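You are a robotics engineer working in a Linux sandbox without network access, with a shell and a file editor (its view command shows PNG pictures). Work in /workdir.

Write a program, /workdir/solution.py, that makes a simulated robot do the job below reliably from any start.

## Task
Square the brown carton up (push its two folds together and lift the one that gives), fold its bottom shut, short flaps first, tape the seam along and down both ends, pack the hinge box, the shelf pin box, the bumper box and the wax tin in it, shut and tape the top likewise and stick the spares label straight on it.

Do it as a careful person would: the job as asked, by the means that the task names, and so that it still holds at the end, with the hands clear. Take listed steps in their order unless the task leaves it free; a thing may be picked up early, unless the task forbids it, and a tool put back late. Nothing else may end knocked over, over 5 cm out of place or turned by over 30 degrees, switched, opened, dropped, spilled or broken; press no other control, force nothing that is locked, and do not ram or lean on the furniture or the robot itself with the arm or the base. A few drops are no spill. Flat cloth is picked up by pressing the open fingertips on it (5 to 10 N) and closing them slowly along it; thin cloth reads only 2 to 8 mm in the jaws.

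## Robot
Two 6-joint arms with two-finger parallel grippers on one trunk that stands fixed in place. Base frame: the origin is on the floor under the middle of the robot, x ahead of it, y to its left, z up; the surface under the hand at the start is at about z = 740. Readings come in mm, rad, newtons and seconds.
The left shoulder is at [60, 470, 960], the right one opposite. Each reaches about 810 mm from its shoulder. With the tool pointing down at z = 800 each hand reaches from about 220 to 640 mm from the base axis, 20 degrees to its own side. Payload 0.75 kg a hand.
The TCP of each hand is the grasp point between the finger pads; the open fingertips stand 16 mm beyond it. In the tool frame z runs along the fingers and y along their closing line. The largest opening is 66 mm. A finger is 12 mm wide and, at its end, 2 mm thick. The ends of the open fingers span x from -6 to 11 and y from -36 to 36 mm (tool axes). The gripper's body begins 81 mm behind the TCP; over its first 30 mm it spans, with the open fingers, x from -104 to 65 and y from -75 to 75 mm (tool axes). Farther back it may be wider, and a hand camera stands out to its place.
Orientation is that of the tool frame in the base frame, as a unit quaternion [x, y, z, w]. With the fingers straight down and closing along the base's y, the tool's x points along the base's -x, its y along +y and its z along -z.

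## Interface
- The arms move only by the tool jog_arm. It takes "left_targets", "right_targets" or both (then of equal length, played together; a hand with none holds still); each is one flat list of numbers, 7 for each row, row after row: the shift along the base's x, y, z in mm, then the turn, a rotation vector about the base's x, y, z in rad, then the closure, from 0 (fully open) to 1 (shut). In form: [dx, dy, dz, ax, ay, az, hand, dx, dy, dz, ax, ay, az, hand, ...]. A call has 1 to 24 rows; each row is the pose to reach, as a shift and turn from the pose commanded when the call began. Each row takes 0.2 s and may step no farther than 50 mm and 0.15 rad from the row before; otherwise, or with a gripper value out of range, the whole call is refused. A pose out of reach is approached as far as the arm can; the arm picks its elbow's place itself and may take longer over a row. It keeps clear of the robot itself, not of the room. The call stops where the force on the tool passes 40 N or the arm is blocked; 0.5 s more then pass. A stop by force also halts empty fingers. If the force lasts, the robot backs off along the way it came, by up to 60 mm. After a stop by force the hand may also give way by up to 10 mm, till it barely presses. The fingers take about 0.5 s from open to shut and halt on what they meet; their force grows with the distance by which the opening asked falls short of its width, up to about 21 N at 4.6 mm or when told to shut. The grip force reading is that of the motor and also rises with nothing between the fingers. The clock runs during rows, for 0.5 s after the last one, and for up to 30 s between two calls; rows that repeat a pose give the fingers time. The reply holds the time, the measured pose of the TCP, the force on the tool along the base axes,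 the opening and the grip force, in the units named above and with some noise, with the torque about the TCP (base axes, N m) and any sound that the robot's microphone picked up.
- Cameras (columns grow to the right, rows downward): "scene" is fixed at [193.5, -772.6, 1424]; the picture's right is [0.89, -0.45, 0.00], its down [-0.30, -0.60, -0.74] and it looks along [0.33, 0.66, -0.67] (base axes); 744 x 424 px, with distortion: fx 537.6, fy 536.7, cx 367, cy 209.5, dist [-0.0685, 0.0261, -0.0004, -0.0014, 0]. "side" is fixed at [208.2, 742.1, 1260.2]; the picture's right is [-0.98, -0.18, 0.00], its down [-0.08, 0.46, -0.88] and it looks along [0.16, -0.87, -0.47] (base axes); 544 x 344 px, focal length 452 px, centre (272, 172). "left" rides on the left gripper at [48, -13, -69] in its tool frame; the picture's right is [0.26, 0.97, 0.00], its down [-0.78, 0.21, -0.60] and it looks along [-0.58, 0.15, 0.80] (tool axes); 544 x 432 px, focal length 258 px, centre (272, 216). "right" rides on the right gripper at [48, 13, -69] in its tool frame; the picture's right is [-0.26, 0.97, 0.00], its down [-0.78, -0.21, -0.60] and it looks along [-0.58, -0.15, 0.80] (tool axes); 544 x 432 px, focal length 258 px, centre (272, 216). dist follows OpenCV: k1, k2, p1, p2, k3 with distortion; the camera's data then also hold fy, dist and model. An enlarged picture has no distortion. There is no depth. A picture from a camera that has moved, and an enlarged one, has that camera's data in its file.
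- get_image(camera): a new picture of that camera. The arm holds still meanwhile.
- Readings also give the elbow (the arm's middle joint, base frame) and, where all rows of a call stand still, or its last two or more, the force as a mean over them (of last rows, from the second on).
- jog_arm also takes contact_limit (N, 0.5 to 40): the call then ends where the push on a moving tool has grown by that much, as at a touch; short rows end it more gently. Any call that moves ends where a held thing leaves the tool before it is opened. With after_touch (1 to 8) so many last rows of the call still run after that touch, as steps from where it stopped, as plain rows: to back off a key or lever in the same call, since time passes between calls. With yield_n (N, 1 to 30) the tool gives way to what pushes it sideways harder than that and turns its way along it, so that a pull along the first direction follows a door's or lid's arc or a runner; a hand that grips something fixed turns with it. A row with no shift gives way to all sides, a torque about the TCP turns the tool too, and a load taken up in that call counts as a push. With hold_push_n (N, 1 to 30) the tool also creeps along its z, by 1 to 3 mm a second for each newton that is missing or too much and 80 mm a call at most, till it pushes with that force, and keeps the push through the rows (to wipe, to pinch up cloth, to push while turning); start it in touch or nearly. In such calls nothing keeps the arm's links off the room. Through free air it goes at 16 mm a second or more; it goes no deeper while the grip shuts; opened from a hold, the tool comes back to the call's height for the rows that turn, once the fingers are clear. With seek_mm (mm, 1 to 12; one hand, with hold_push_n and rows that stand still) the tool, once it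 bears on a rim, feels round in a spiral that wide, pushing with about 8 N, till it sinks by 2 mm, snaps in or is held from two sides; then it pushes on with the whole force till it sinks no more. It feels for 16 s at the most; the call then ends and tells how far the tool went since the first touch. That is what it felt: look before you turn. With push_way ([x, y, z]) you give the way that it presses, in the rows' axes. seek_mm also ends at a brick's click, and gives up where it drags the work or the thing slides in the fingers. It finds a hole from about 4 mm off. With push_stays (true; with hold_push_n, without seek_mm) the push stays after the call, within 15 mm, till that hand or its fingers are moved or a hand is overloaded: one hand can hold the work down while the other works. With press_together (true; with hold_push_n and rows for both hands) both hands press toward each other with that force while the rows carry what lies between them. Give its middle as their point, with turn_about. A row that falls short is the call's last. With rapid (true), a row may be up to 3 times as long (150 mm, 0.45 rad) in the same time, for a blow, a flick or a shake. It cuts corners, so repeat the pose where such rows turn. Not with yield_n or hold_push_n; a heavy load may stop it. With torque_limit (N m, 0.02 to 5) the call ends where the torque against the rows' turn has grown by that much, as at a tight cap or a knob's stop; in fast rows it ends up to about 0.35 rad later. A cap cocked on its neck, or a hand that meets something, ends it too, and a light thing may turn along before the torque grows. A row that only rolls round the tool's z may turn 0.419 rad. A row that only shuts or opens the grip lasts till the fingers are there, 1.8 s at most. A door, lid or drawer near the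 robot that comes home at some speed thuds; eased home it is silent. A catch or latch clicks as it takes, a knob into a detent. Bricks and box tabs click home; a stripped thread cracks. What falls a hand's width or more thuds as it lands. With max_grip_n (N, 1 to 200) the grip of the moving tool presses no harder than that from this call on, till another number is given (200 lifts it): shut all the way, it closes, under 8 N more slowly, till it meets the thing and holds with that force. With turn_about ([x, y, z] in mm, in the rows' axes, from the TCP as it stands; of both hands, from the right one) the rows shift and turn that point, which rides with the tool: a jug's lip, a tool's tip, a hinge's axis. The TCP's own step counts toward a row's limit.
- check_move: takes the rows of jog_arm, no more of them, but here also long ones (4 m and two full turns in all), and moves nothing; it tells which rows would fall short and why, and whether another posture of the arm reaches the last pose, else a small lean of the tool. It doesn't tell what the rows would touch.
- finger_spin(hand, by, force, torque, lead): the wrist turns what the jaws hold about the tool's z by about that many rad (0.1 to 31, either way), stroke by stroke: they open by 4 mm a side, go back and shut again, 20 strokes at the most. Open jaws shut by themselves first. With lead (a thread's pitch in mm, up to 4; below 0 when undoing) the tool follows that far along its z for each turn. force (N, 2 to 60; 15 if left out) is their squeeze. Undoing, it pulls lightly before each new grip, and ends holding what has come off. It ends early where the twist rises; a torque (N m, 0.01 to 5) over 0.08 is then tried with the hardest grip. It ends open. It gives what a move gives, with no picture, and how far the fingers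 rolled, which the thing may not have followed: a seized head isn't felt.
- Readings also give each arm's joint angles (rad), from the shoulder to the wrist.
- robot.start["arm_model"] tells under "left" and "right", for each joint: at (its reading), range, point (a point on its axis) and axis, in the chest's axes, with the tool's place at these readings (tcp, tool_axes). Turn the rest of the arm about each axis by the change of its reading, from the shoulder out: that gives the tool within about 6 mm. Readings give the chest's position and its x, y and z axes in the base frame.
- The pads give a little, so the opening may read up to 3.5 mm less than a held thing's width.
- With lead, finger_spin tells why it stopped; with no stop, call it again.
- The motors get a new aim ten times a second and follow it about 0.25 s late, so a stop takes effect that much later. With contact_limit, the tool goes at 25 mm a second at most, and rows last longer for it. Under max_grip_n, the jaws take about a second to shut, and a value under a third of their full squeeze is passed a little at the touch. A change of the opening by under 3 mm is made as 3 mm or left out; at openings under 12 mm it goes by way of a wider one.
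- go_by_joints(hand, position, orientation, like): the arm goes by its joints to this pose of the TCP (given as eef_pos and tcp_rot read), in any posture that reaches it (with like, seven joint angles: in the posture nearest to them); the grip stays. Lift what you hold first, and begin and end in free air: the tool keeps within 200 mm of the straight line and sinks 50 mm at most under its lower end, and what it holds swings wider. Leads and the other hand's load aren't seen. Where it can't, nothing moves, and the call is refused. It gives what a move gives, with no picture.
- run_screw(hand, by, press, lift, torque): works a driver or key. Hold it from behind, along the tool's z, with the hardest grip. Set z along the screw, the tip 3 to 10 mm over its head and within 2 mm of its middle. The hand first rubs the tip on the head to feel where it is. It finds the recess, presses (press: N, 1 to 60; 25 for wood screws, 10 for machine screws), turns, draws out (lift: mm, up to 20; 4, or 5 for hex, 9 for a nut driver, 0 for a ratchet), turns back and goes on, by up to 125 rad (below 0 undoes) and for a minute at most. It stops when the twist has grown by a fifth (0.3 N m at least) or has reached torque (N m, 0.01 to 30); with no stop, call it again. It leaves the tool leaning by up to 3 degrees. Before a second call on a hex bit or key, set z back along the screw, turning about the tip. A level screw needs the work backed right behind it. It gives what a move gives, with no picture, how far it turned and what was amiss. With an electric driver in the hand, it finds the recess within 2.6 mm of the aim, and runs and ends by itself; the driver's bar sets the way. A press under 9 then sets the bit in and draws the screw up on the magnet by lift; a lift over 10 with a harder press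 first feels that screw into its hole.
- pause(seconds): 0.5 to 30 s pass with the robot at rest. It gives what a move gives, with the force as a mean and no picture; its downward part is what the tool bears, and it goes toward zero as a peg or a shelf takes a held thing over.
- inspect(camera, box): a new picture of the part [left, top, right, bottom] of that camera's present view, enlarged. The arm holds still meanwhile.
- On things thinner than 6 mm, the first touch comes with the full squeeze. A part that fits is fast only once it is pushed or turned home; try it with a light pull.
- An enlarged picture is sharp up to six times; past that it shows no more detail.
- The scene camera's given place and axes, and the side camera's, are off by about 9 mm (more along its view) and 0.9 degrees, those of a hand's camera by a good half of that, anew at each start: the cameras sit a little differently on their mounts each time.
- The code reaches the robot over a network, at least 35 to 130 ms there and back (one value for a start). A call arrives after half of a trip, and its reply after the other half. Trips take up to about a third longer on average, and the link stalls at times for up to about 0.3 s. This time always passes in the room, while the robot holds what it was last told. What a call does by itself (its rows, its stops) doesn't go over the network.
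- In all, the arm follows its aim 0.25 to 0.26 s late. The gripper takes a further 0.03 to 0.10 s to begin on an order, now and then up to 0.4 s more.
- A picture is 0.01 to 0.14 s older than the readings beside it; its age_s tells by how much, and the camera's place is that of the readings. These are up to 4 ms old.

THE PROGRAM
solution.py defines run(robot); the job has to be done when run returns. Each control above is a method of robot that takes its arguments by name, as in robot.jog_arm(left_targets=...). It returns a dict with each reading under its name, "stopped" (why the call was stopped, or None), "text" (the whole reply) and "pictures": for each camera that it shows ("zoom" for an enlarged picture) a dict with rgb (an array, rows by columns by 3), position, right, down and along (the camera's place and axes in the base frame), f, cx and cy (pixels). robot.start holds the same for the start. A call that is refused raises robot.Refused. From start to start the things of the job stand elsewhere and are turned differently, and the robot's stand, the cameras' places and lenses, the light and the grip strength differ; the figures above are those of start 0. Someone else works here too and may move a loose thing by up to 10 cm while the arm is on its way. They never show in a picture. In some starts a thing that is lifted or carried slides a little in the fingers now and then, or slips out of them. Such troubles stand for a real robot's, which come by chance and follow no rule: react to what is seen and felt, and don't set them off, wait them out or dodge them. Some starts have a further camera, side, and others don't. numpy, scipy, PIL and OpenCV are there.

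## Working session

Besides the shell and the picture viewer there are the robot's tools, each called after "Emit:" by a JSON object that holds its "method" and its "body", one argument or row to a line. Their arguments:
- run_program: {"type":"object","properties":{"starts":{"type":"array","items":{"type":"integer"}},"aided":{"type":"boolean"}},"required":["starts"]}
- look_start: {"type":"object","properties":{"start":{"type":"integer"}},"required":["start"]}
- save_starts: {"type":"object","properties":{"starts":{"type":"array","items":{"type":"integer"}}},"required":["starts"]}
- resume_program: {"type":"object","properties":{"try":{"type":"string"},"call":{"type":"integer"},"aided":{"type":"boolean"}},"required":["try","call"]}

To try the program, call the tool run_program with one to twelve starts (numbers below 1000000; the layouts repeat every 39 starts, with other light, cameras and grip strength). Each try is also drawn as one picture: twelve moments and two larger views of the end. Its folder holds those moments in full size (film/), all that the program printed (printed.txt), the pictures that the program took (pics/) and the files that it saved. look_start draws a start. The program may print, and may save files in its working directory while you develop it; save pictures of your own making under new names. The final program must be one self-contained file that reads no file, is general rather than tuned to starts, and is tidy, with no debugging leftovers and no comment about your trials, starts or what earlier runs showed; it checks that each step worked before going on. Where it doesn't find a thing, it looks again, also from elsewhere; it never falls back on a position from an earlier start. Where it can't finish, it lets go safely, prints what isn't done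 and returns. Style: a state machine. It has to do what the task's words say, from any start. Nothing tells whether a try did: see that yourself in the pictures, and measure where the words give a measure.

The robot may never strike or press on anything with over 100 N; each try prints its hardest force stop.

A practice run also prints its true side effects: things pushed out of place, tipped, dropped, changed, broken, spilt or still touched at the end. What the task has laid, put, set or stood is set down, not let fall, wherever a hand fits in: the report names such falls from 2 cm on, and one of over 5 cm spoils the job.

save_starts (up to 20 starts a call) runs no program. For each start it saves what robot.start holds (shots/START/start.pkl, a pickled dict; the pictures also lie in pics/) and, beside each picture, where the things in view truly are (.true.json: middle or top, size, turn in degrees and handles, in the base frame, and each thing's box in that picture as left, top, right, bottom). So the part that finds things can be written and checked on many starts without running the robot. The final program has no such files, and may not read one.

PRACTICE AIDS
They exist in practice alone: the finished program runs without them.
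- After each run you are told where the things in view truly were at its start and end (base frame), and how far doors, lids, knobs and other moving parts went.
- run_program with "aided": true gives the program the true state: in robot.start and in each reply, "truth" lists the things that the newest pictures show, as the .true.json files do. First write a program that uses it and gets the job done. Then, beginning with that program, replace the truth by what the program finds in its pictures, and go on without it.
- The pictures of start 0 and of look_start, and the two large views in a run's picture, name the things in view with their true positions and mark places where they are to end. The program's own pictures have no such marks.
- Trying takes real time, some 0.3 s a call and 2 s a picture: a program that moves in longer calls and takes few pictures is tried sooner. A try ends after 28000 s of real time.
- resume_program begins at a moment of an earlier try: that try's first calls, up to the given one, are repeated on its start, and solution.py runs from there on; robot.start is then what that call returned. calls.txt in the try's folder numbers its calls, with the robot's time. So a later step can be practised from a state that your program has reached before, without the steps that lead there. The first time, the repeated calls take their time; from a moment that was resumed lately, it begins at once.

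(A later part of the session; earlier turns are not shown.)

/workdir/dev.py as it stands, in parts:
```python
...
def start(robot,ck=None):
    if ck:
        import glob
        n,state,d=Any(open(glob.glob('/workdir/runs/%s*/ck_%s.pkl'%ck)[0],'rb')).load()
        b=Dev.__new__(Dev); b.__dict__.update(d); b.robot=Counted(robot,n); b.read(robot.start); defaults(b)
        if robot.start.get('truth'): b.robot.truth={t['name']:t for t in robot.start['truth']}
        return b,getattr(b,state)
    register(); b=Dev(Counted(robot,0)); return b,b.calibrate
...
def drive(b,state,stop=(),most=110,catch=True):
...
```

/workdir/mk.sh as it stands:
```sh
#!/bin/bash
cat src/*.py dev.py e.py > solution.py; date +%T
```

```bash
cd /workdir && cat > e.py <<'E'
def run(robot):
    b,s=start(robot)
    drive(b,s)
    print('END failures',dict(b.failures))
E
./mk.sh; mkdir -p bak; cp -r src bak/src_108
```

```text
13:57:10
```

Emit:
{"method": "run_program", "body": {
  "starts": [1,7,17,31],
  "aided": true
}}

```text
start 1: the program ran to its end; ended at 1543 s after 758 calls; force stops 0; side effects: none; picture: runs/108_start1/film.png
truly, at the start (base frame, mm): brown carton middle [360.0, -198.0, 742.0], turned -90.0 degrees; hinge box middle [242.0, 10.0, 760.0], turned -20.0 degrees; brown carton inside top [315.0, -198.0, 828.0], turned -90.0 degrees; shelf pin box middle [314.0, 146.0, 755.0], turned 64.0 degrees; bumper box middle [390.0, 137.0, 752.0], turned -93.0 degrees; wax tin middle [407.0, 29.0, 757.0], turned -56.0 degrees; spares label middle [505.0, 42.0, 815.0], turned -90.0 degrees; brown carton back wall middle [360.0, -368.0, 752.0], turned to 178.0 degrees (shut 90.0, open 0.0); brown carton left wall middle [360.0, -163.0, 749.0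], turned to 2.0 degrees (shut 90.0, open 0.0); brown carton back top flap middle [454.0, -368.0, 752.0], turned to 0.0 degrees (shut 90.0, open 0.0); brown carton front top flap middle [454.0, -198.0, 742.0], turned to 0.0 degrees (shut 90.0, open 0.0); brown carton left top flap middle [450.0, -163.0, 749.0], turned to 0.0 degrees (shut 90.0, open 0.0); brown carton right wall middle [360.0, -403.0, 745.0], turned to 2.0 degrees (shut 90.0, open 0.0); brown carton back bottom flap middle [266.0, -368.0, 752.0], turned to 0.0 degrees (shut 90.0, open 0.0); brown carton front bottom flap middle [266.0, -198.0, 742.0], turned to 0.0 degrees (shut 90.0, open 0.0); brown carton right top flap middle [450.0, -403.0, 745.0], turned to -0.0 degrees (shut 90.0, open 0.0)
truly, at the end (base frame, mm): brown carton middle [357.0, -299.0, 742.0], turned -87.0 degrees; hinge box middle [249.0, 216.0, 760.0], turned 1.0 degrees; brown carton inside top [312.0, -301.0, 828.0], turned -87.0 degrees; shelf pin box middle [314.0, 146.0, 755.0], turned 64.0 degrees; bumper box middle [390.0, 137.0, 752.0], turned -93.0 degrees; wax tin middle [458.0, 187.0, 757.0], turned -56.0 degrees; spares label middle [505.0, 42.0, 815.0], turned -90.0 degrees; brown carton back bottom flap middle [268.0, -420.0, 869.0], turned to -0.8 degrees (shut 90.0, open 0.0); brown carton back wall middle [362.0, -416.0, 868.0], turned to 133.7 degrees (shut 90.0, open 0.0); brown carton back top flap middle [456.0, -411.0, 868.0], turned to 0.2 degrees (shut 90.0, open 0.0); brown carton left bottom flap middle [264.0, -241.0, 806.0], turned to 1.3 degrees (shut 90.0, open 0.0); brown carton left wall middle [353.0, -236.0, 806.0], turned to 46.3 degrees (shut 90.0, open 0.0); brown carton right bottom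 flap middle [275.0, -483.0, 804.0], turned to 0.0 degrees (shut 90.0, open 0.0); brown carton right wall middle [365.0, -478.0, 804.0], turned to 46.3 degrees (shut 90.0, open 0.0); brown carton left top flap middle [443.0, -232.0, 806.0], turned to -0.0 degrees (shut 90.0, open 0.0); brown carton right top flap middle [455.0, -474.0, 804.0], turned to -0.0 degrees (shut 90.0, open 0.0)
truly, parts that move: brown carton back wall turns from 90 (shut) to 0 (open) degrees: 178 at the start, 45 to 178 on the way, 133.7 at the end; brown carton left wall turns from 90 (shut) to 0 (open) degrees: 2 at the start, 2 to 135 on the way, 46.3 at the end; brown carton back top flap turns from 90 (shut) to 0 (open) degrees: 0 at the start, 0 to 0.2 on the way, 0.2 at the end; brown carton front top flap turns from 90 (shut) to 0 (open) degrees: 0 at the start, 0 to 0.2 on the way, 0.2 at the end; brown carton left top flap turns from 90 (shut) to 0 (open) degrees: 0 at the start, 0 to 0 on the way, -0 at the end; brown carton right wall turns from 90 (shut) to 0 (open) degrees: 2 at the start, 2 to 135 on the way, 46.3 at the end; brown carton back bottom flap turns from 90 (shut) to 0 (open) degrees: 0 at the start, -1.7 to 0 on the way, -0.8 at the end; brown carton front bottom flap turns from 90 (shut) to 0 (open) degrees: 0 at the start, 0 to 0.2 on the way, 0.1 at the end
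7, 806] y2.8 lw=46
== #549 t=1124 cpu 71 stand
== #560 t=1148 cpu 71 assess
  #563 seen [ 315.1 -387.2  -87.4] sh 131 [0. 0.] [0. 0.] [0.62, 0.79] | true c[359, -357, 806] y2.8 lw=46
== #563 t=1152 cpu 73 stand
== #574 t=1176 cpu 73 assess
  #577 seen [ 315.1 -387.2  -87.1] sh 130 [0. 0.] [0. 0.] [0.65, 0.79] | true c[359, -357, 806] y2.8 lw=46
== #577 t=1180 cpu 74 stand
== #589 t=1205 cpu 74 assess
  #592 seen [ 315.1 -387.2  -87.1] sh 132 [0. 0.] [0. 0.] [0.6, 0.8] | true c[359, -357, 806] y2.8 lw=46
== #592 t=1208 cpu 75 stand
== #604 t=1234 cpu 75 assess
  #607 seen [ 315.1 -384.2  -88.1] sh 132 [0. 0.] [0. 0.] [0.61, 0.79] | true c[359, -357, 806] y2.8 lw=46
== #607 t=1238 cpu 76 stand
== #618 t=1262 cpu 76 assess
  #621 seen [ 315.6 -386.2  -87.4] sh 132 [0. 0.] [0. 0.] [0.53, 0.79] | true c[359, -357, 806] y2.8 lw=46
== #621 t=1266 cpu 77 stand
== #631 t=1290 cpu 77 assess
  #634 seen [ 315.6 -386.2  -87.4] sh 132 [0. 0.] [0. 0.] [0.66, 0.79] | true c[359, -357, 806] y2.8 lw=46
== #634 t=1293 cpu 78 stand
== #645 t=1318 cpu 79 assess
  #648 seen [ 315.6 -385.2  -87.4] sh 132 [0. 0.] [0. 0.] [0.53, 0.79] | true c[359, -357, 806] y2.8 lw=46
== #648 t=1321 cpu 80 stand
== #658 t=1345 cpu 80 assess
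  #661 seen [ 314.6 -387.2  -87.4] sh 132 [0. 0.] [0. 0.] [0.61, 0.79] | true c[359, -357, 806] y2.8 lw=46
== #661 t=1348 cpu 81 stand
== #672 t=1373 cpu 81 assess
  #675 seen [ 315.1 -387.2  -87.6] sh 131 [0. 0.] [0. 0.] [0.56, 0.8] | true c[359, -357, 806] y2.8 lw=46
== #675 t=1376 cpu 82 stand
== #686 t=1401 cpu 82 assess
  #689 seen [ 315.1 -386.2  -87.6] sh 132 [0. 0.] [0. 0.] [0.61, 0.79] | true c[359, -357, 805] y2.8 lw=46
== #689 t=1404 cpu 83 stand
== #699 t=1428 cpu 83 assess
  #702 seen [ 315.1 -386.2  -87.1] sh 132 [0. 0.] [0. 0.] [0.65, 0.79] | true c[359, -357, 805] y2.8 lw=46
== #702 t=1431 cpu 84 stand
== #713 t=1456 cpu 84 assess
  #716 seen [ 315.1 -386.2  -87.4] sh 132 [0. 0.] [0. 0.] [0.56, 0.8] | true c[359, -357, 805] y2.8 lw=46
== #716 t=1459 cpu 85 stand
== #727 t=1484 cpu 85 assess
  #730 seen [ 315.6 -385.2  -87.4] sh 132 [0. 0.] [0. 0.] [0.65, 0.79] | true c[359, -357, 805] y2.8 lw=46
== #730 t=1487 cpu 86 stand
== #741 t=1512 cpu 86 assess
  #744 seen [ 315.1 -385.2  -87.9] sh 132 [0. 0.] [0. 0.] [0.6, 0.79] | true c[359, -357, 805] y2.8 lw=46
== #744 t=1515 cpu 87 stand
== #755 t=1540 cpu 87 assess
  #758 seen [ 314.6 -384.2  -87.9] sh 133 [0. 0.] [0. 0.] [0.6, 0.79] | true c[359, -357, 805] y2.8 lw=46
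END failures {'square': 3}

start 7: the program ran to its end; ended at 1250 s after 628 calls; force stops 0; side effects: none; picture: runs/108_start7/film.png
truly, at the start (base frame, mm): brown carton middle [388.0, -103.0, 742.0], turned -81.0 degrees; hinge box middle [338.0, 127.0, 760.0], turned 0.0 degrees; brown carton inside top [344.0, -110.0, 828.0], turned -81.0 degrees; shelf pin box middle [449.0, 182.0, 755.0], turned 165.0 degrees; bumper box middle [433.0, 92.0, 752.0], turned 99.0 degrees; wax tin middle [532.0, 309.0, 757.0], turned -143.0 degrees; spares label middle [638.0, 155.0, 815.0], turned -91.0 degrees; brown carton left bottom flap middle [294.0, -82.0, 749.0], turned to 0.0 degrees (shut 90.0, open 0.0); brown carton front bottom flap middle [296.0, -117.0, 742.0], turned to 0.0 degrees (shut 90.0, open 0.0); brown carton left wall middle [383.0, -69.0, 749.0], turned to 2.0 degrees (shut 90.0, open 0.0); brown carton left top flap middle [472.0, -55.0, 749.0], turned to 0.0 degrees (shut 90.0, open 0.0); label feeder middle [664.0, 155.0, 777.0], turned -91.0 degrees; brown carton front top flap middle [481.0, -90.0, 742.0], turned to 0.0 degrees (shut 90.0, open 0.0); brown carton back bottom flap middle [321.0, -285.0, 752.0], turned to 0.0 degrees (shut 90.0, open 0.0); brown carton back wall middle [414.0, -271.0, 752.0], turned to 178.0 degrees (shut 90.0, open 0.0); brown carton right bottom flap middle [330.0, -319.0, 745.0], turned to -0.0 degrees (shut 90.0, open 0.0)
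truly, at the end (base frame, mm): brown carton middle [466.0, -157.0, 792.0], turned -89.0 degrees; hinge box middle [362.0, -156.0, 763.0], turned 180.0 degrees; brown carton inside top [380.0, -159.0, 748.0], turned -89.0 degrees; shelf pin box middle [403.0, -155.0, 798.0], turned -179.0 degrees; bumper box middle [396.0, -156.0, 828.0], turned -179.0 degrees; wax tin middle [335.0, -156.0, 801.0], turned 39.0 degrees; spares label middle [336.0, -151.0, 845.0], turned -179.0 degrees; brown carton right top flap middle [383.0, -235.0, 838.0], turned to 92.2 degrees (shut 90.0, open 0.0); brown carton right wall middle [382.0, -278.0, 792.0], turned to 92.0 degrees (shut 90.0, open 0.0); red tape gun middle [512.0, -483.0, 769.0], turned 25.0 degrees; brown carton front top flap middle [423.0, -158.0, 843.0], turned to 90.2 degrees (shut 90.0, open 0.0); brown carton back top flap middle [336.0, -154.0, 843.0], turned to 89.5 degrees (shut 90.0, open 0.0); packing tape roll middle [460.0, -693.0, 764.0], turned 90.0 degrees; brown carton right bottom flap middle [383.0, -235.0, 745.0], turned to 89.7 degrees (shut 90.0, open 0.0)
truly, parts that move: brown carton left bottom flap turns from 90 (shut) to 0 (open) degrees: 0 at the start, 0 to 149.7 on the way, 89.7 at the end; brown carton front bottom flap turns from 90 (shut) to 0 (open) degrees: 0 at the start, 0 to 90.3 on the way, 90 at the end; brown carton left wall turns from 90 (shut) to 0 (open) degrees: 2 at the start, 2 to 135 on the way, 92 at the end; brown carton left top flap turns from 90 (shut) to 0 (open) degrees: 0 at the start, 0 to 152.7 on the way, 92.9 at the end; brown carton front top flap turns from 90 (shut) to 0 (open) degrees: 0 at the start, -84.1 to 90.3 on the way, 90.2 at the end;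 brown carton back bottom flap turns from 90 (shut) to 0 (open) degrees: 0 at the start, -2.4 to 90.3 on the way, 90 at the end; brown carton back wall turns from 90 (shut) to 0 (open) degrees: 178 at the start, 45 to 178 on the way, 88 at the end; brown carton right bottom flap turns from 90 (shut) to 0 (open) degrees: -0 at the start, -0 to 152.2 on the way, 89.7 at the end
#512 t=1044 cpu 68 assess
   taped ...#######........
  #515 seen [ 375.5 -154.   -91. ] sh 90 [90. 90.] [87. 85.] [1.01, 0.93] | true c[380, -156, 792] y88.8 bBf=90 btf=89 fBf=90 ftf=90 ltf=93 lw=92 rtf=92
== #515 t=1046 cpu 69 spin
== #520 t=1060 cpu 69 assess
   taped ........##########
  #523 seen [ 343.5 -148.5   13.5] sh 90 [90. 90.] [90. 90.] [1.27, 0.88] | true c[344, -148, 792] y13.1 btf=89 ftf=90 lBf=90 ltf=93 lw=92 rBf=90 rtf=92
== #523 t=1062 cpu 69 shift
== #531 t=1079 cpu 70 assess
   taped ........#########.
  #536 seen [ 380.  -155.5    1. ] sh 90 [90. 90.] [90. 90.] [1.25] | true c[380, -156, 792] y1.2 btf=89 ftf=90 lBf=90 ltf=93 lw=92 rBf=90 rtf=92
== #536 t=1085 cpu 70 hold_seam
== #539 t=1090 cpu 70 fetch_gun
   taped ........#######...
  #541 seen [ 380.5 -153.5    1. ] sh 90 [90. 90.] [90. 88.] [1.19] | true c[380, -156, 792] y1.2 bBf=90 btf=89 fBf=90 ftf=90 lBf=90 ltf=93 lw=92 rtf=92
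  #544 confirm True tape [508, -483, 24] err [-0.9 -0.6] 0
== #550 t=1110 cpu 71 lay_tape
  #551 hold [-58.5 -17.4  21.   40.2] centre err [1.7 0.7 0.3] tilt 41/40 yaw 25/25
  #555 hold [-61.5 -17.2  20.   49.2] centre err [ 2.9 -0.   0.8] tilt 95/96 yaw 80/80
  #558 heard: rip
  #559 heard: rip
  #560 heard: rip
  #563 hold [-60.  -17.1  18.5  49. ] centre err [1.6 0.6 2.6] tilt 89/90 yaw 93/90
  #566 heard: rip
  #567 heard: rip
  #568 heard: rip
  #569 heard: rip
  #570 heard: rip
  #571 heard: snap
== #572 t=1152 cpu 71 return_gun
  #573 hold [-59.4 -16.8  17.2  51.5] centre err [4.  0.8 2.7] tilt 93/91 yaw 80/87
  #575 hold [-59.1 -17.3  19.4  49.4] centre err [1.6 1.  0.3] tilt 50/49 yaw 24/24
  #580 confirm True tape [511, -484, 24] err [-1.1 -0.8] -0
== #581 t=1169 cpu 72 assess
   taped ################..
  #585 seen [ 380.5 -154.5    1. ] sh 90 [90. 90.] [89. 90.] [1.18] | true c[380, -156, 792] y1.2 btf=90 ftf=90 lBf=90 ltf=93 lw=92 rBf=90 rtf=92
== #585 t=1177 cpu 73 fetch_label
== #598 t=1202 cpu 73 stick_label
  label in hand (array([ 0. , -3. ,  0.2, 34.9]), 0.9869094420180121) {'name': 'spares label', 'centre': [336.0, -151.0, 845.0], 'size': [76.0, 114.0, 0.0], 'yaw': -179.0, 'tilt': 1, 'foot_top_z': [845.0, 846.0]}
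== #620 t=1238 cpu 73 assess
   taped #################.
  #625 seen [ 380.  -154.5    1. ] sh 90 [90. 90.] [89. 90.] [0.96] | true c[380, -156, 792] y1.2 btf=90 ftf=90 lBf=90 ltf=93 lw=92 rBf=90 rtf=92
== #625 t=1244 cpu 74 finish
The carton is packed, taped and labelled; the label is 0 degrees off the seam.
END failures {}

start 17: the program ran to its end; ended at 1330 s after 652 calls; force stops 54, the hardest at 54 N; side effects: none; picture: runs/108_start17/film.png
truly, at the start (base frame, mm): brown carton middle [423.0, -142.0, 742.0], turned -113.0 degrees; hinge box middle [375.0, 111.0, 760.0], turned 97.0 degrees; brown carton inside top [382.0, -124.0, 828.0], turned -113.0 degrees; shelf pin box middle [288.0, 243.0, 755.0], turned 89.0 degrees; bumper box middle [384.0, 278.0, 752.0], turned 110.0 degrees; wax tin middle [497.0, 197.0, 757.0], turned -62.0 degrees; spares label middle [609.0, 106.0, 815.0], turned -63.0 degrees; brown carton left bottom flap middle [354.0, -74.0, 749.0], turned to 0.0 degrees (shut 90.0, open 0.0); brown carton front bottom flap middle [336.0, -105.0, 742.0], turned to 0.0 degrees (shut 90.0, open 0.0); label feeder middle [632.0, 118.0, 777.0], turned -63.0 degrees; brown carton back bottom flap middle [270.0, -261.0, 752.0], turned to 0.0 degrees (shut 90.0, open 0.0); brown carton left wall middle [436.0, -109.0, 749.0], turned to 2.0 degrees (shut 90.0, open 0.0); brown carton right bottom flap middle [260.0, -295.0, 745.0], turned to -0.0 degrees (shut 90.0, open 0.0); brown carton back wall middle [356.0, -298.0, 752.0], turned to 178.0 degrees (shut 90.0, open 0.0); brown carton right wall middle [342.0, -330.0, 745.0], turned to 2.0 degrees (shut 90.0, open 0.0); brown carton left top flap middle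 [519.0, -144.0, 749.0], turned to 0.0 degrees (shut 90.0, open 0.0)
truly, at the end (base frame, mm): brown carton middle [332.0, -73.0, 876.0], turned -149.0 degrees; hinge box middle [491.0, -21.0, 760.0], turned 126.0 degrees; brown carton inside top [377.0, -148.0, 919.0], turned -149.0 degrees; shelf pin box middle [402.0, -89.0, 755.0], turned 69.0 degrees; bumper box middle [386.0, 276.0, 752.0], turned 111.0 degrees; wax tin middle [497.0, 197.0, 757.0], turned -62.0 degrees; spares label middle [609.0, 106.0, 815.0], turned -63.0 degrees; brown carton left bottom flap middle [449.0, -107.0, 919.0], turned to 92.5 degrees (shut 90.0, open 0.0); brown carton right bottom flap middle [312.0, -185.0, 920.0], turned to 91.5 degrees (shut 90.0, open 0.0); brown carton front bottom flap middle [355.0, -111.0, 926.0], turned to 90.3 degrees (shut 90.0, open 0.0); brown carton right wall middle [275.0, -208.0, 874.0], turned to 92.1 degrees (shut 90.0, open 0.0); brown carton left wall middle [484.0, -83.0, 874.0], turned to 92.1 degrees (shut 90.0, open 0.0); brown carton back bottom flap middle [405.0, -182.0, 924.0], turned to 90.2 degrees (shut 90.0, open 0.0); brown carton back wall middle [427.0, -218.0, 872.0], turned to 87.9 degrees (shut 90.0, open 0.0); brown carton right top flap middle [275.0, -206.0, 784.0], turned to 1.0 degrees (shut 90.0, open 0.0); brown carton left top flap middle [484.0, -80.0, 784.0], turned to -1.3 degrees (shut 90.0, open 0.0)
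truly, parts that move: brown carton left bottom flap turns from 90 (shut) to 0 (open) degrees: 0 at the start, 0 to 153.1 on the way, 92.5 at the end; brown carton front bottom flap turns from 90 (shut) to 0 (open) degrees: 0 at the start, 0 to 90.4 on the way, 90.3 at the end; brown carton back bottom flap turns from 90 (shut) to 0 (open) degrees: 0 at the start, -2.3 to 90.4 on the way, 90.2 at the end; brown carton left wall turns from 90 (shut) to 0 (open) degrees: 2 at the start, 2 to 135 on the way, 92.1 at the end; brown carton right bottom flap turns from 90 (shut) to 0 (open) degrees: -0 at the start, -0 to 150.1 on the way, 91.5 at the end; brown carton back wall turns from 90 (shut) to 0 (open) degrees: 178 at the start, 45 to 178 on the way, 87.9 at the end; brown carton right wall turns from 90 (shut) to 0 (open) degrees: 2 at the start, 2 to 135 on the way, 92.1 at the end; brown carton left top flap turns from 90 (shut) to 0 (open) degrees: 0 at the start, -4.3 to 5.7 on the way, -1.3 at the end
 .........######...
  #567 seen [ 286.  -197.   -26.5] sh 202 [90. 90.] [90. 80.] [1.17] | true c[328, -128, 884] y-10.2 tilt84 bBf=90 fBf=90 lBf=93 lw=92 rBf=94
== #567 t=1165 cpu 83 shift
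shift: the hands find no way to do this step
== #567 t=1165 cpu 83 recover
== #568 t=1167 cpu 83 assess
   taped ....###.....###...
  #571 seen [ 258.5 -176.   -46.5] sh 212 [90. 90.] [90. 90.] [1.1] | true c[328, -128, 884] y-10.2 tilt84 bBf=90 fBf=90 ftf=6 lBf=93 lw=92 rBf=94
== #571 t=1169 cpu 84 spin
== #576 t=1184 cpu 84 assess
   taped ...#...########...
  #579 seen [ 324.5 -206.   -63.5] sh 218 [90. 90.] [90. 90.] [0.66, 1.09] | true c[398, -150, 874] y-49.3 bBf=90 fBf=90 ftf=5 lBf=93 lw=92 rBf=93
== #579 t=1186 cpu 85 spin
== #586 t=1202 cpu 85 assess
   taped ...#...########...
  #589 seen [ 323.  -203.5  -63.5] sh 218 [90. 90.] [90. 90.] [0.65, 1.1] | true c[398, -150, 874] y-50.0 bBf=90 fBf=90 ftf=5 lBf=93 lw=92 rBf=93
== #589 t=1204 cpu 86 spin
== #596 t=1221 cpu 86 assess
   taped ...#...########...
  #599 seen [ 327.  -203.   -61.5] sh 218 [90. 90.] [90. 90.] [0.67, 1.1] | true c[398, -148, 874] y-49.7 bBf=90 fBf=90 ftf=5 lBf=93 lw=92 rBf=93
== #599 t=1223 cpu 87 spin
== #605 t=1239 cpu 87 assess
   taped ...#...########...
  #608 seen [ 326.5 -201.   -63. ] sh 218 [90. 90.] [90. 90.] [0.68, 1.09] | true c[398, -146, 874] y-51.8 bBf=90 fBf=90 ftf=6 lBf=93 lw=92 rBf=93
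== #608 t=1241 cpu 88 spin
== #614 t=1256 cpu 88 assess
   taped ...#...########...
  #617 seen [ 327.5 -201.   -62. ] sh 218 [90. 90.] [90. 90.] [0.64, 1.1] | true c[396, -144, 874] y-51.7 bBf=90 fBf=90 ftf=6 lBf=93 lw=92 rBf=93
== #617 t=1258 cpu 89 spin
== #623 t=1274 cpu 89 assess
   taped ......#######.....
  #626 seen [ 335. -179.  -52.] sh 232 [90. 90.] [90. 90.] [0.63, 0.99] | true c[396, -144, 874] y-52.7 bBf=90 fBf=90 ftf=6 lBf=93 lw=92 rBf=92
== #626 t=1276 cpu 90 spin
  #630 STOP stopped in row 2 (right hand): the force on the tool passed its limit at 49 N (the readings are from after the stop); the commande
== #633 t=1293 cpu 90 assess
   taped ...##.######.#....
  #636 seen [ 319. -205.  -62.] sh 218 [90. 90.] [90. 90.] [0.7, 1.16] | true c[378, -147, 874] y-58.4 bBf=90 fBf=90 ftf=6 lBf=92 lw=92 rBf=92
== #636 t=1295 cpu 91 spin
== #642 t=1311 cpu 91 assess
   taped ...#..####........
  #645 seen [ 321. -205.  -63.] sh 218 [90. 90.] [90. 90.] [0.75, 0.96] | true c[380, -146, 874] y-58.9 bBf=90 fBf=90 ftf=6 lBf=92 lw=92 rBf=92
== #645 t=1313 cpu 92 spin
END failures {'shift': 2}

start 31: the program ran to its end; ended at 1373 s after 722 calls; force stops 0; side effects: none; picture: runs/108_start31/film.png
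truly, at the start (base frame, mm): brown carton middle [489.0, -230.0, 742.0], turned -93.0 degrees; hinge box middle [321.0, 133.0, 760.0], turned 171.0 degrees; brown carton inside top [445.0, -228.0, 828.0], turned -93.0 degrees; shelf pin box middle [304.0, -142.0, 755.0], turned 63.0 degrees; bumper box middle [377.0, 34.0, 752.0], turned -36.0 degrees; wax tin middle [409.0, -57.0, 757.0], turned -3.0 degrees; spares label middle [575.0, 12.0, 815.0], turned -107.0 degrees; brown carton back wall middle [482.0, -400.0, 752.0], turned to 178.0 degrees (shut 90.0, open 0.0); brown carton back bottom flap middle [388.0, -396.0, 752.0], turned to 0.0 degrees (shut 90.0, open 0.0); brown carton right wall middle [480.0, -435.0, 745.0], turned to 2.0 degrees (shut 90.0, open 0.0); brown carton right bottom flap middle [391.0, -431.0, 745.0], turned to -0.0 degrees (shut 90.0, open 0.0); brown carton back top flap middle [576.0, -404.0, 752.0], turned to 0.0 degrees (shut 90.0, open 0.0); brown carton right top flap middle [570.0, -439.0, 745.0], turned to -0.0 degrees (shut 90.0, open 0.0); brown carton front bottom flap middle [396.0, -226.0, 742.0], turned to 0.0 degrees (shut 90.0, open 0.0); red tape gun middle [451.0, -581.0, 769.0], turned -5.0 degrees; brown carton left wall middle [491.0, -195.0, 749.0], turned to 2.0 degrees (shut 90.0, open 0.0)
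truly, at the end (base frame, mm): brown carton middle [438.0, -159.0, 792.0], turned -88.0 degrees; hinge box middle [336.0, -158.0, 763.0], turned 2.0 degrees; brown carton inside top [351.0, -162.0, 748.0], turned -88.0 degrees; shelf pin box middle [372.0, -159.0, 798.0], turned -177.0 degrees; bumper box middle [373.0, -158.0, 826.0], turned 1.0 degrees; wax tin middle [308.0, -161.0, 800.0], turned 177.0 degrees; spares label middle [308.0, -153.0, 845.0], turned -178.0 degrees; brown carton right top flap middle [355.0, -237.0, 838.0], turned to 90.9 degrees (shut 90.0, open 0.0); brown carton right wall middle [354.0, -280.0, 792.0], turned to 92.1 degrees (shut 90.0, open 0.0); red tape gun middle [456.0, -582.0, 769.0], turned 1.0 degrees; brown carton front top flap middle [395.0, -161.0, 843.0], turned to 90.2 degrees (shut 90.0, open 0.0); brown carton back top flap middle [307.0, -157.0, 843.0], turned to 90.3 degrees (shut 90.0, open 0.0); brown carton right bottom flap middle [355.0, -237.0, 745.0], turned to 89.7 degrees (shut 90.0, open 0.0)
truly, parts that move: brown carton back wall turns from 90 (shut) to 0 (open) degrees: 178 at the start, 45 to 178 on the way, 87.9 at the end; brown carton back bottom flap turns from 90 (shut) to 0 (open) degrees: 0 at the start, -2.4 to 90.3 on the way, 90 at the end; brown carton right wall turns from 90 (shut) to 0 (open) degrees: 2 at the start, 2 to 135 on the way, 92.1 at the end; brown carton right bottom flap turns from 90 (shut) to 0 (open) degrees: -0 at the start, -0 to 152.3 on the way, 89.7 at the end; brown carton back top flap turns from 90 (shut) to 0 (open) degrees: 0 at the start, -81.7 to 90.4 on the way, 90.3 at the end; brown carton right top flap turns from 90 (shut) to 0 (open) degrees: -0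 at the start, -0 to 149.9 on the way, 90.9 at the end; brown carton front bottom flap turns from 90 (shut) to 0 (open) degrees: 0 at the start, 0 to 90.4 on the way, 90 at the end; brown carton left wall turns from 90 (shut) to 0 (open) degrees: 2 at the start, 2 to 135 on the way, 92.1 at the end
170 cpu 74 lay_tape
  #608 hold [-57.2 -17.5  22.   21. ] centre err [ 2.7 -0.2  4. ] tilt 22/23 yaw 0/1
lay_tape: the hands find no way to do this step
== #608 t=1170 cpu 74 recover
== #610 t=1172 cpu 74 return_gun
  #611 hold [-57.2 -18.2  21.5  25. ] centre err [ 2.4 -0.2  2.1] tilt 26/26 yaw 0/1
  #613 hold [-59.2 -18.3  21.5  44.5] centre err [2.8 0.  4.2] tilt 44/48 yaw -5/-4
  #618 confirm True tape [450, -582, -3] err [-2.5  0.8] 0
== #619 t=1184 cpu 74 assess
   taped ........########..
  #623 seen [ 350.5 -156.5    1. ] sh 90 [90. 90.] [90. 90.] [1.19] | true c[351, -158, 792] y1.4 btf=90 ftf=90 lBf=90 ltf=92 lw=92 rBf=90 rtf=91
== #623 t=1193 cpu 75 hold_seam
== #626 t=1198 cpu 75 fetch_gun
   taped ........#######...
  #628 seen [ 351.5 -155.5    1.5] sh 90 [90. 90.] [90. 87.] [1.18] | true c[351, -158, 792] y1.4 bBf=90 btf=90 fBf=90 ftf=90 lBf=90 ltf=92 lw=92 rtf=91
  #631 confirm True tape [450, -583, -3] err [-2.5  0.4] 0
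== #637 t=1218 cpu 75 lay_tape
  #638 hold [-60.  -17.9  20.   37. ] centre err [ 0.5 -0.1  1.2] tilt 38/37 yaw -3/-2
  #642 hold [-62.5 -16.8  17.4  48.5] centre err [-1.1  1.1  1.4] tilt 97/98 yaw 77/76
  #645 heard: rip
  #646 heard: rip
  #647 heard: rip
  #650 hold [-61.8 -18.1  16.4  48.5] centre err [-0.9  0.5  2.7] tilt 89/90 yaw 93/92
  #652 heard: rip
  #653 heard: rip
  #654 heard: rip
  #656 heard: rip
  #662 heard: rip
  #663 heard: snap
== #664 t=1268 cpu 76 return_gun
  #665 hold [-62.2 -17.3  16.4  49. ] centre err [0.7 0.1 1.2] tilt 91/91 yaw 87/88
  #668 hold [-62.2 -18.3  18.6  49. ] centre err [0.6 0.4 0.6] tilt 50/49 yaw -1/0
  #673 confirm True tape [454, -582, 1] err [-2.1  0.4] 0
== #674 t=1285 cpu 77 assess
   taped ################..
  #678 seen [ 351.5 -157.     1.5] sh 90 [90. 90.] [90. 90.] [1.23] | true c[351, -158, 792] y1.4 btf=90 ftf=90 lBf=90 ltf=92 lw=92 rBf=90 rtf=91
== #678 t=1294 cpu 77 fetch_label
== #695 t=1328 cpu 78 stick_label
  label in hand (array([ 1.8, -2.2, -0.8, 37.9]), 0.9889797957522671) {'name': 'spares label', 'centre': [308.0, -153.0, 845.0], 'size': [76.0, 114.0, 0.0], 'yaw': -178.0, 'tilt': 0, 'foot_top_z': [844.0, 845.0]}
== #714 t=1360 cpu 78 assess
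   taped ################..
  #719 seen [ 352.  -157.5    1.5] sh 90 [90. 90.] [90. 90.] [0.97] | true c[351, -158, 792] y1.4 btf=90 ftf=90 lBf=90 ltf=92 lw=92 rBf=90 rtf=91
== #719 t=1367 cpu 79 finish
The carton is packed, taped and labelled; the label is 1 degrees off the seam.
END failures {'crack': 1, 'lay_tape': 1}
```

```bash
cd /workdir; ls -la --time-style=full-iso runs/108_start*/printed.txt runs/108_start*/ck_6*.pkl | awk '{print $7,$9}' | sort | awk 'NR%6==1'; head -60 runs/108_start1/printed.txt | cut -c1-190
```

```text
14:00:07.759295176 runs/108_start1/ck_62.pkl
14:14:39.329817916 runs/108_start1/ck_604.pkl
14:15:41.021342879 runs/108_start1/ck_645.pkl
14:16:43.628203608 runs/108_start1/ck_686.pkl
14:21:06.710009777 runs/108_start17/ck_614.pkl
14:21:24.603751040 runs/108_start17/ck_626.pkl
14:21:56.520964258 runs/108_start17/ck_642.pkl
14:24:40.258129578 runs/108_start31/ck_678.pkl
== #0 t=0 cpu 0 calibrate
== #47 t=88 cpu 22 survey
== #47 t=88 cpu 29 lay_out
   flat [361, -284, 0] err [ 0.7 -1. ] -0 | label [536, 41, -3] err [ 4.6 -0.6] -3 | tape [374, -630, 10] err [-0.4 -0.9] 0 | hinge [243, 7, 163] err [ 1.4 -3.3] 3 | wax [411, 28, 0] err [ 4
   station [ 350. -150.] bench [ 360.7 -284.    -0.4]
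== #47 t=88 cpu 29 clear
  #49 confirm True wax [411, 28, 0] err [ 3.8 -0.7] 0
== #62 t=137 cpu 30 clear
  #65 confirm True hinge [244, 8, 160] err [ 2.3 -1.8] 0
== #76 t=162 cpu 31 clear
== #76 t=162 cpu 31 drag
== #81 t=170 cpu 31 crack
== #96 t=198 cpu 31 assess
  #99 seen [ 359.6 -280.8   -0.1] sh 15 [0. 0.] [0. 0.] [1.03] | true c[358, -282, 763] y0.2 lw=13
== #99 t=203 cpu 32 square
square: the left arm cannot reach [341.  45. 955.]
== #105 t=220 cpu 32 recover
== #110 t=228 cpu 32 assess
  #114 seen [ 357.6 -309.2  -84.1] sh 94 [0. 0.] [0. 0.] [0.83] | true c[356, -310, 828] y3.3 lw=79
== #114 t=234 cpu 33 stand
== #126 t=262 cpu 33 assess
  #129 seen [ 377.6 -363.2  -86.1] sh 84 [0. 0.] [0. 0.] [0.76, 0.89] | true c[356, -320, 826] y3.1 lw=73
== #129 t=265 cpu 34 stand
== #140 t=291 cpu 35 assess
  #143 seen [ 379.6 -404.8  -88.4] sh 76 [0. 0.] [0. 0.] [0.36, 0.85] | true c[358, -342, 815] y3.1 lw=57
== #143 t=294 cpu 36 square
square: the hands cannot get at the carton's folds
== #143 t=294 cpu 36 recover
== #144 t=296 cpu 36 assess
  #148 seen [ 353.6 -313.2  -87.1] sh 90 [0. 0.] [0. 0.] [0.86] | true c[358, -342, 815] y3.1 lw=57
== #148 t=303 cpu 36 stand
== #160 t=332 cpu 37 assess
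  #163 seen [ 383.6 -403.2  -87.6] sh 74 [0. 0.] [0. 0.] [0.36, 0.86] | true c[358, -342, 815] y3.1 lw=57
== #163 t=335 cpu 38 square
square: the hands cannot get at the carton's folds
== #163 t=335 cpu 38 recover
== #164 t=338 cpu 38 assess
  #168 seen [ 363.1 -313.2  -86.9] sh 84 [0. 0.] [0. 0.] [0.87] | true c[358, -342, 815] y3.1 lw=57
== #168 t=344 cpu 39 stand
== #178 t=371 cpu 39 assess
  #181 seen [ 335.1 -403.2  -88.9] sh 108 [0. 0.] [0. 0.] [0.4, 0.85] | true c[358, -342, 815] y3.1 lw=57
== #181 t=374 cpu 40 stand
== #191 t=398 cpu 40 assess
  #194 seen [ 319.6 -385.2  -87.4] sh 131 [0. 0.] [0. 0.] [0.26, 0.81] | true c[359, -352, 808] y2.8 lw=50
== #194 t=401 cpu 41 stand
== #205 t=426 cpu 41 assess
  #208 seen [ 317.1 -385.2  -87.6] sh 132 [0. 0.] [0. 0.] [0.71, 0.8] | true c[359, -354, 807] y2.8 lw=48
== #208 t=429 cpu 42 stand
== #219 t=454 cpu 43 assess
  #222 seen [ 316.1 -385.2  -87.6] sh 132 [0. 0.] [0. 0.] [0.6, 0.79] | true c[359, -356, 806] y2.8 lw=47
== #222 t=458 cpu 44 stand
== #233 t=482 cpu 44 assess
  #236 seen [ 315.1 -385.2  -87.1] sh 133 [0. 0.] [0. 0.] [0.6, 0.8] | true c[359, -356, 806] y2.8 lw=47
== #236 t=486 cpu 45 stand
== #247 t=511 cpu 45 assess
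  #250 seen [ 315.6 -384.8  -87.1] sh 133 [0. 0.] [0. 0.] [0.61, 0.79] | true c[359, -356, 806] y2.8 lw=47
== #250 t=514 cpu 46 stand
== #260 t=538 cpu 46 assess
  #263 seen [ 315.6 -384.8  -87.1] sh 132 [0. 0.] [0. 0.] [0.62, 0.79] | true c[359, -356, 806] y2.8 lw=47
== #263 t=541 cpu 47 stand
```

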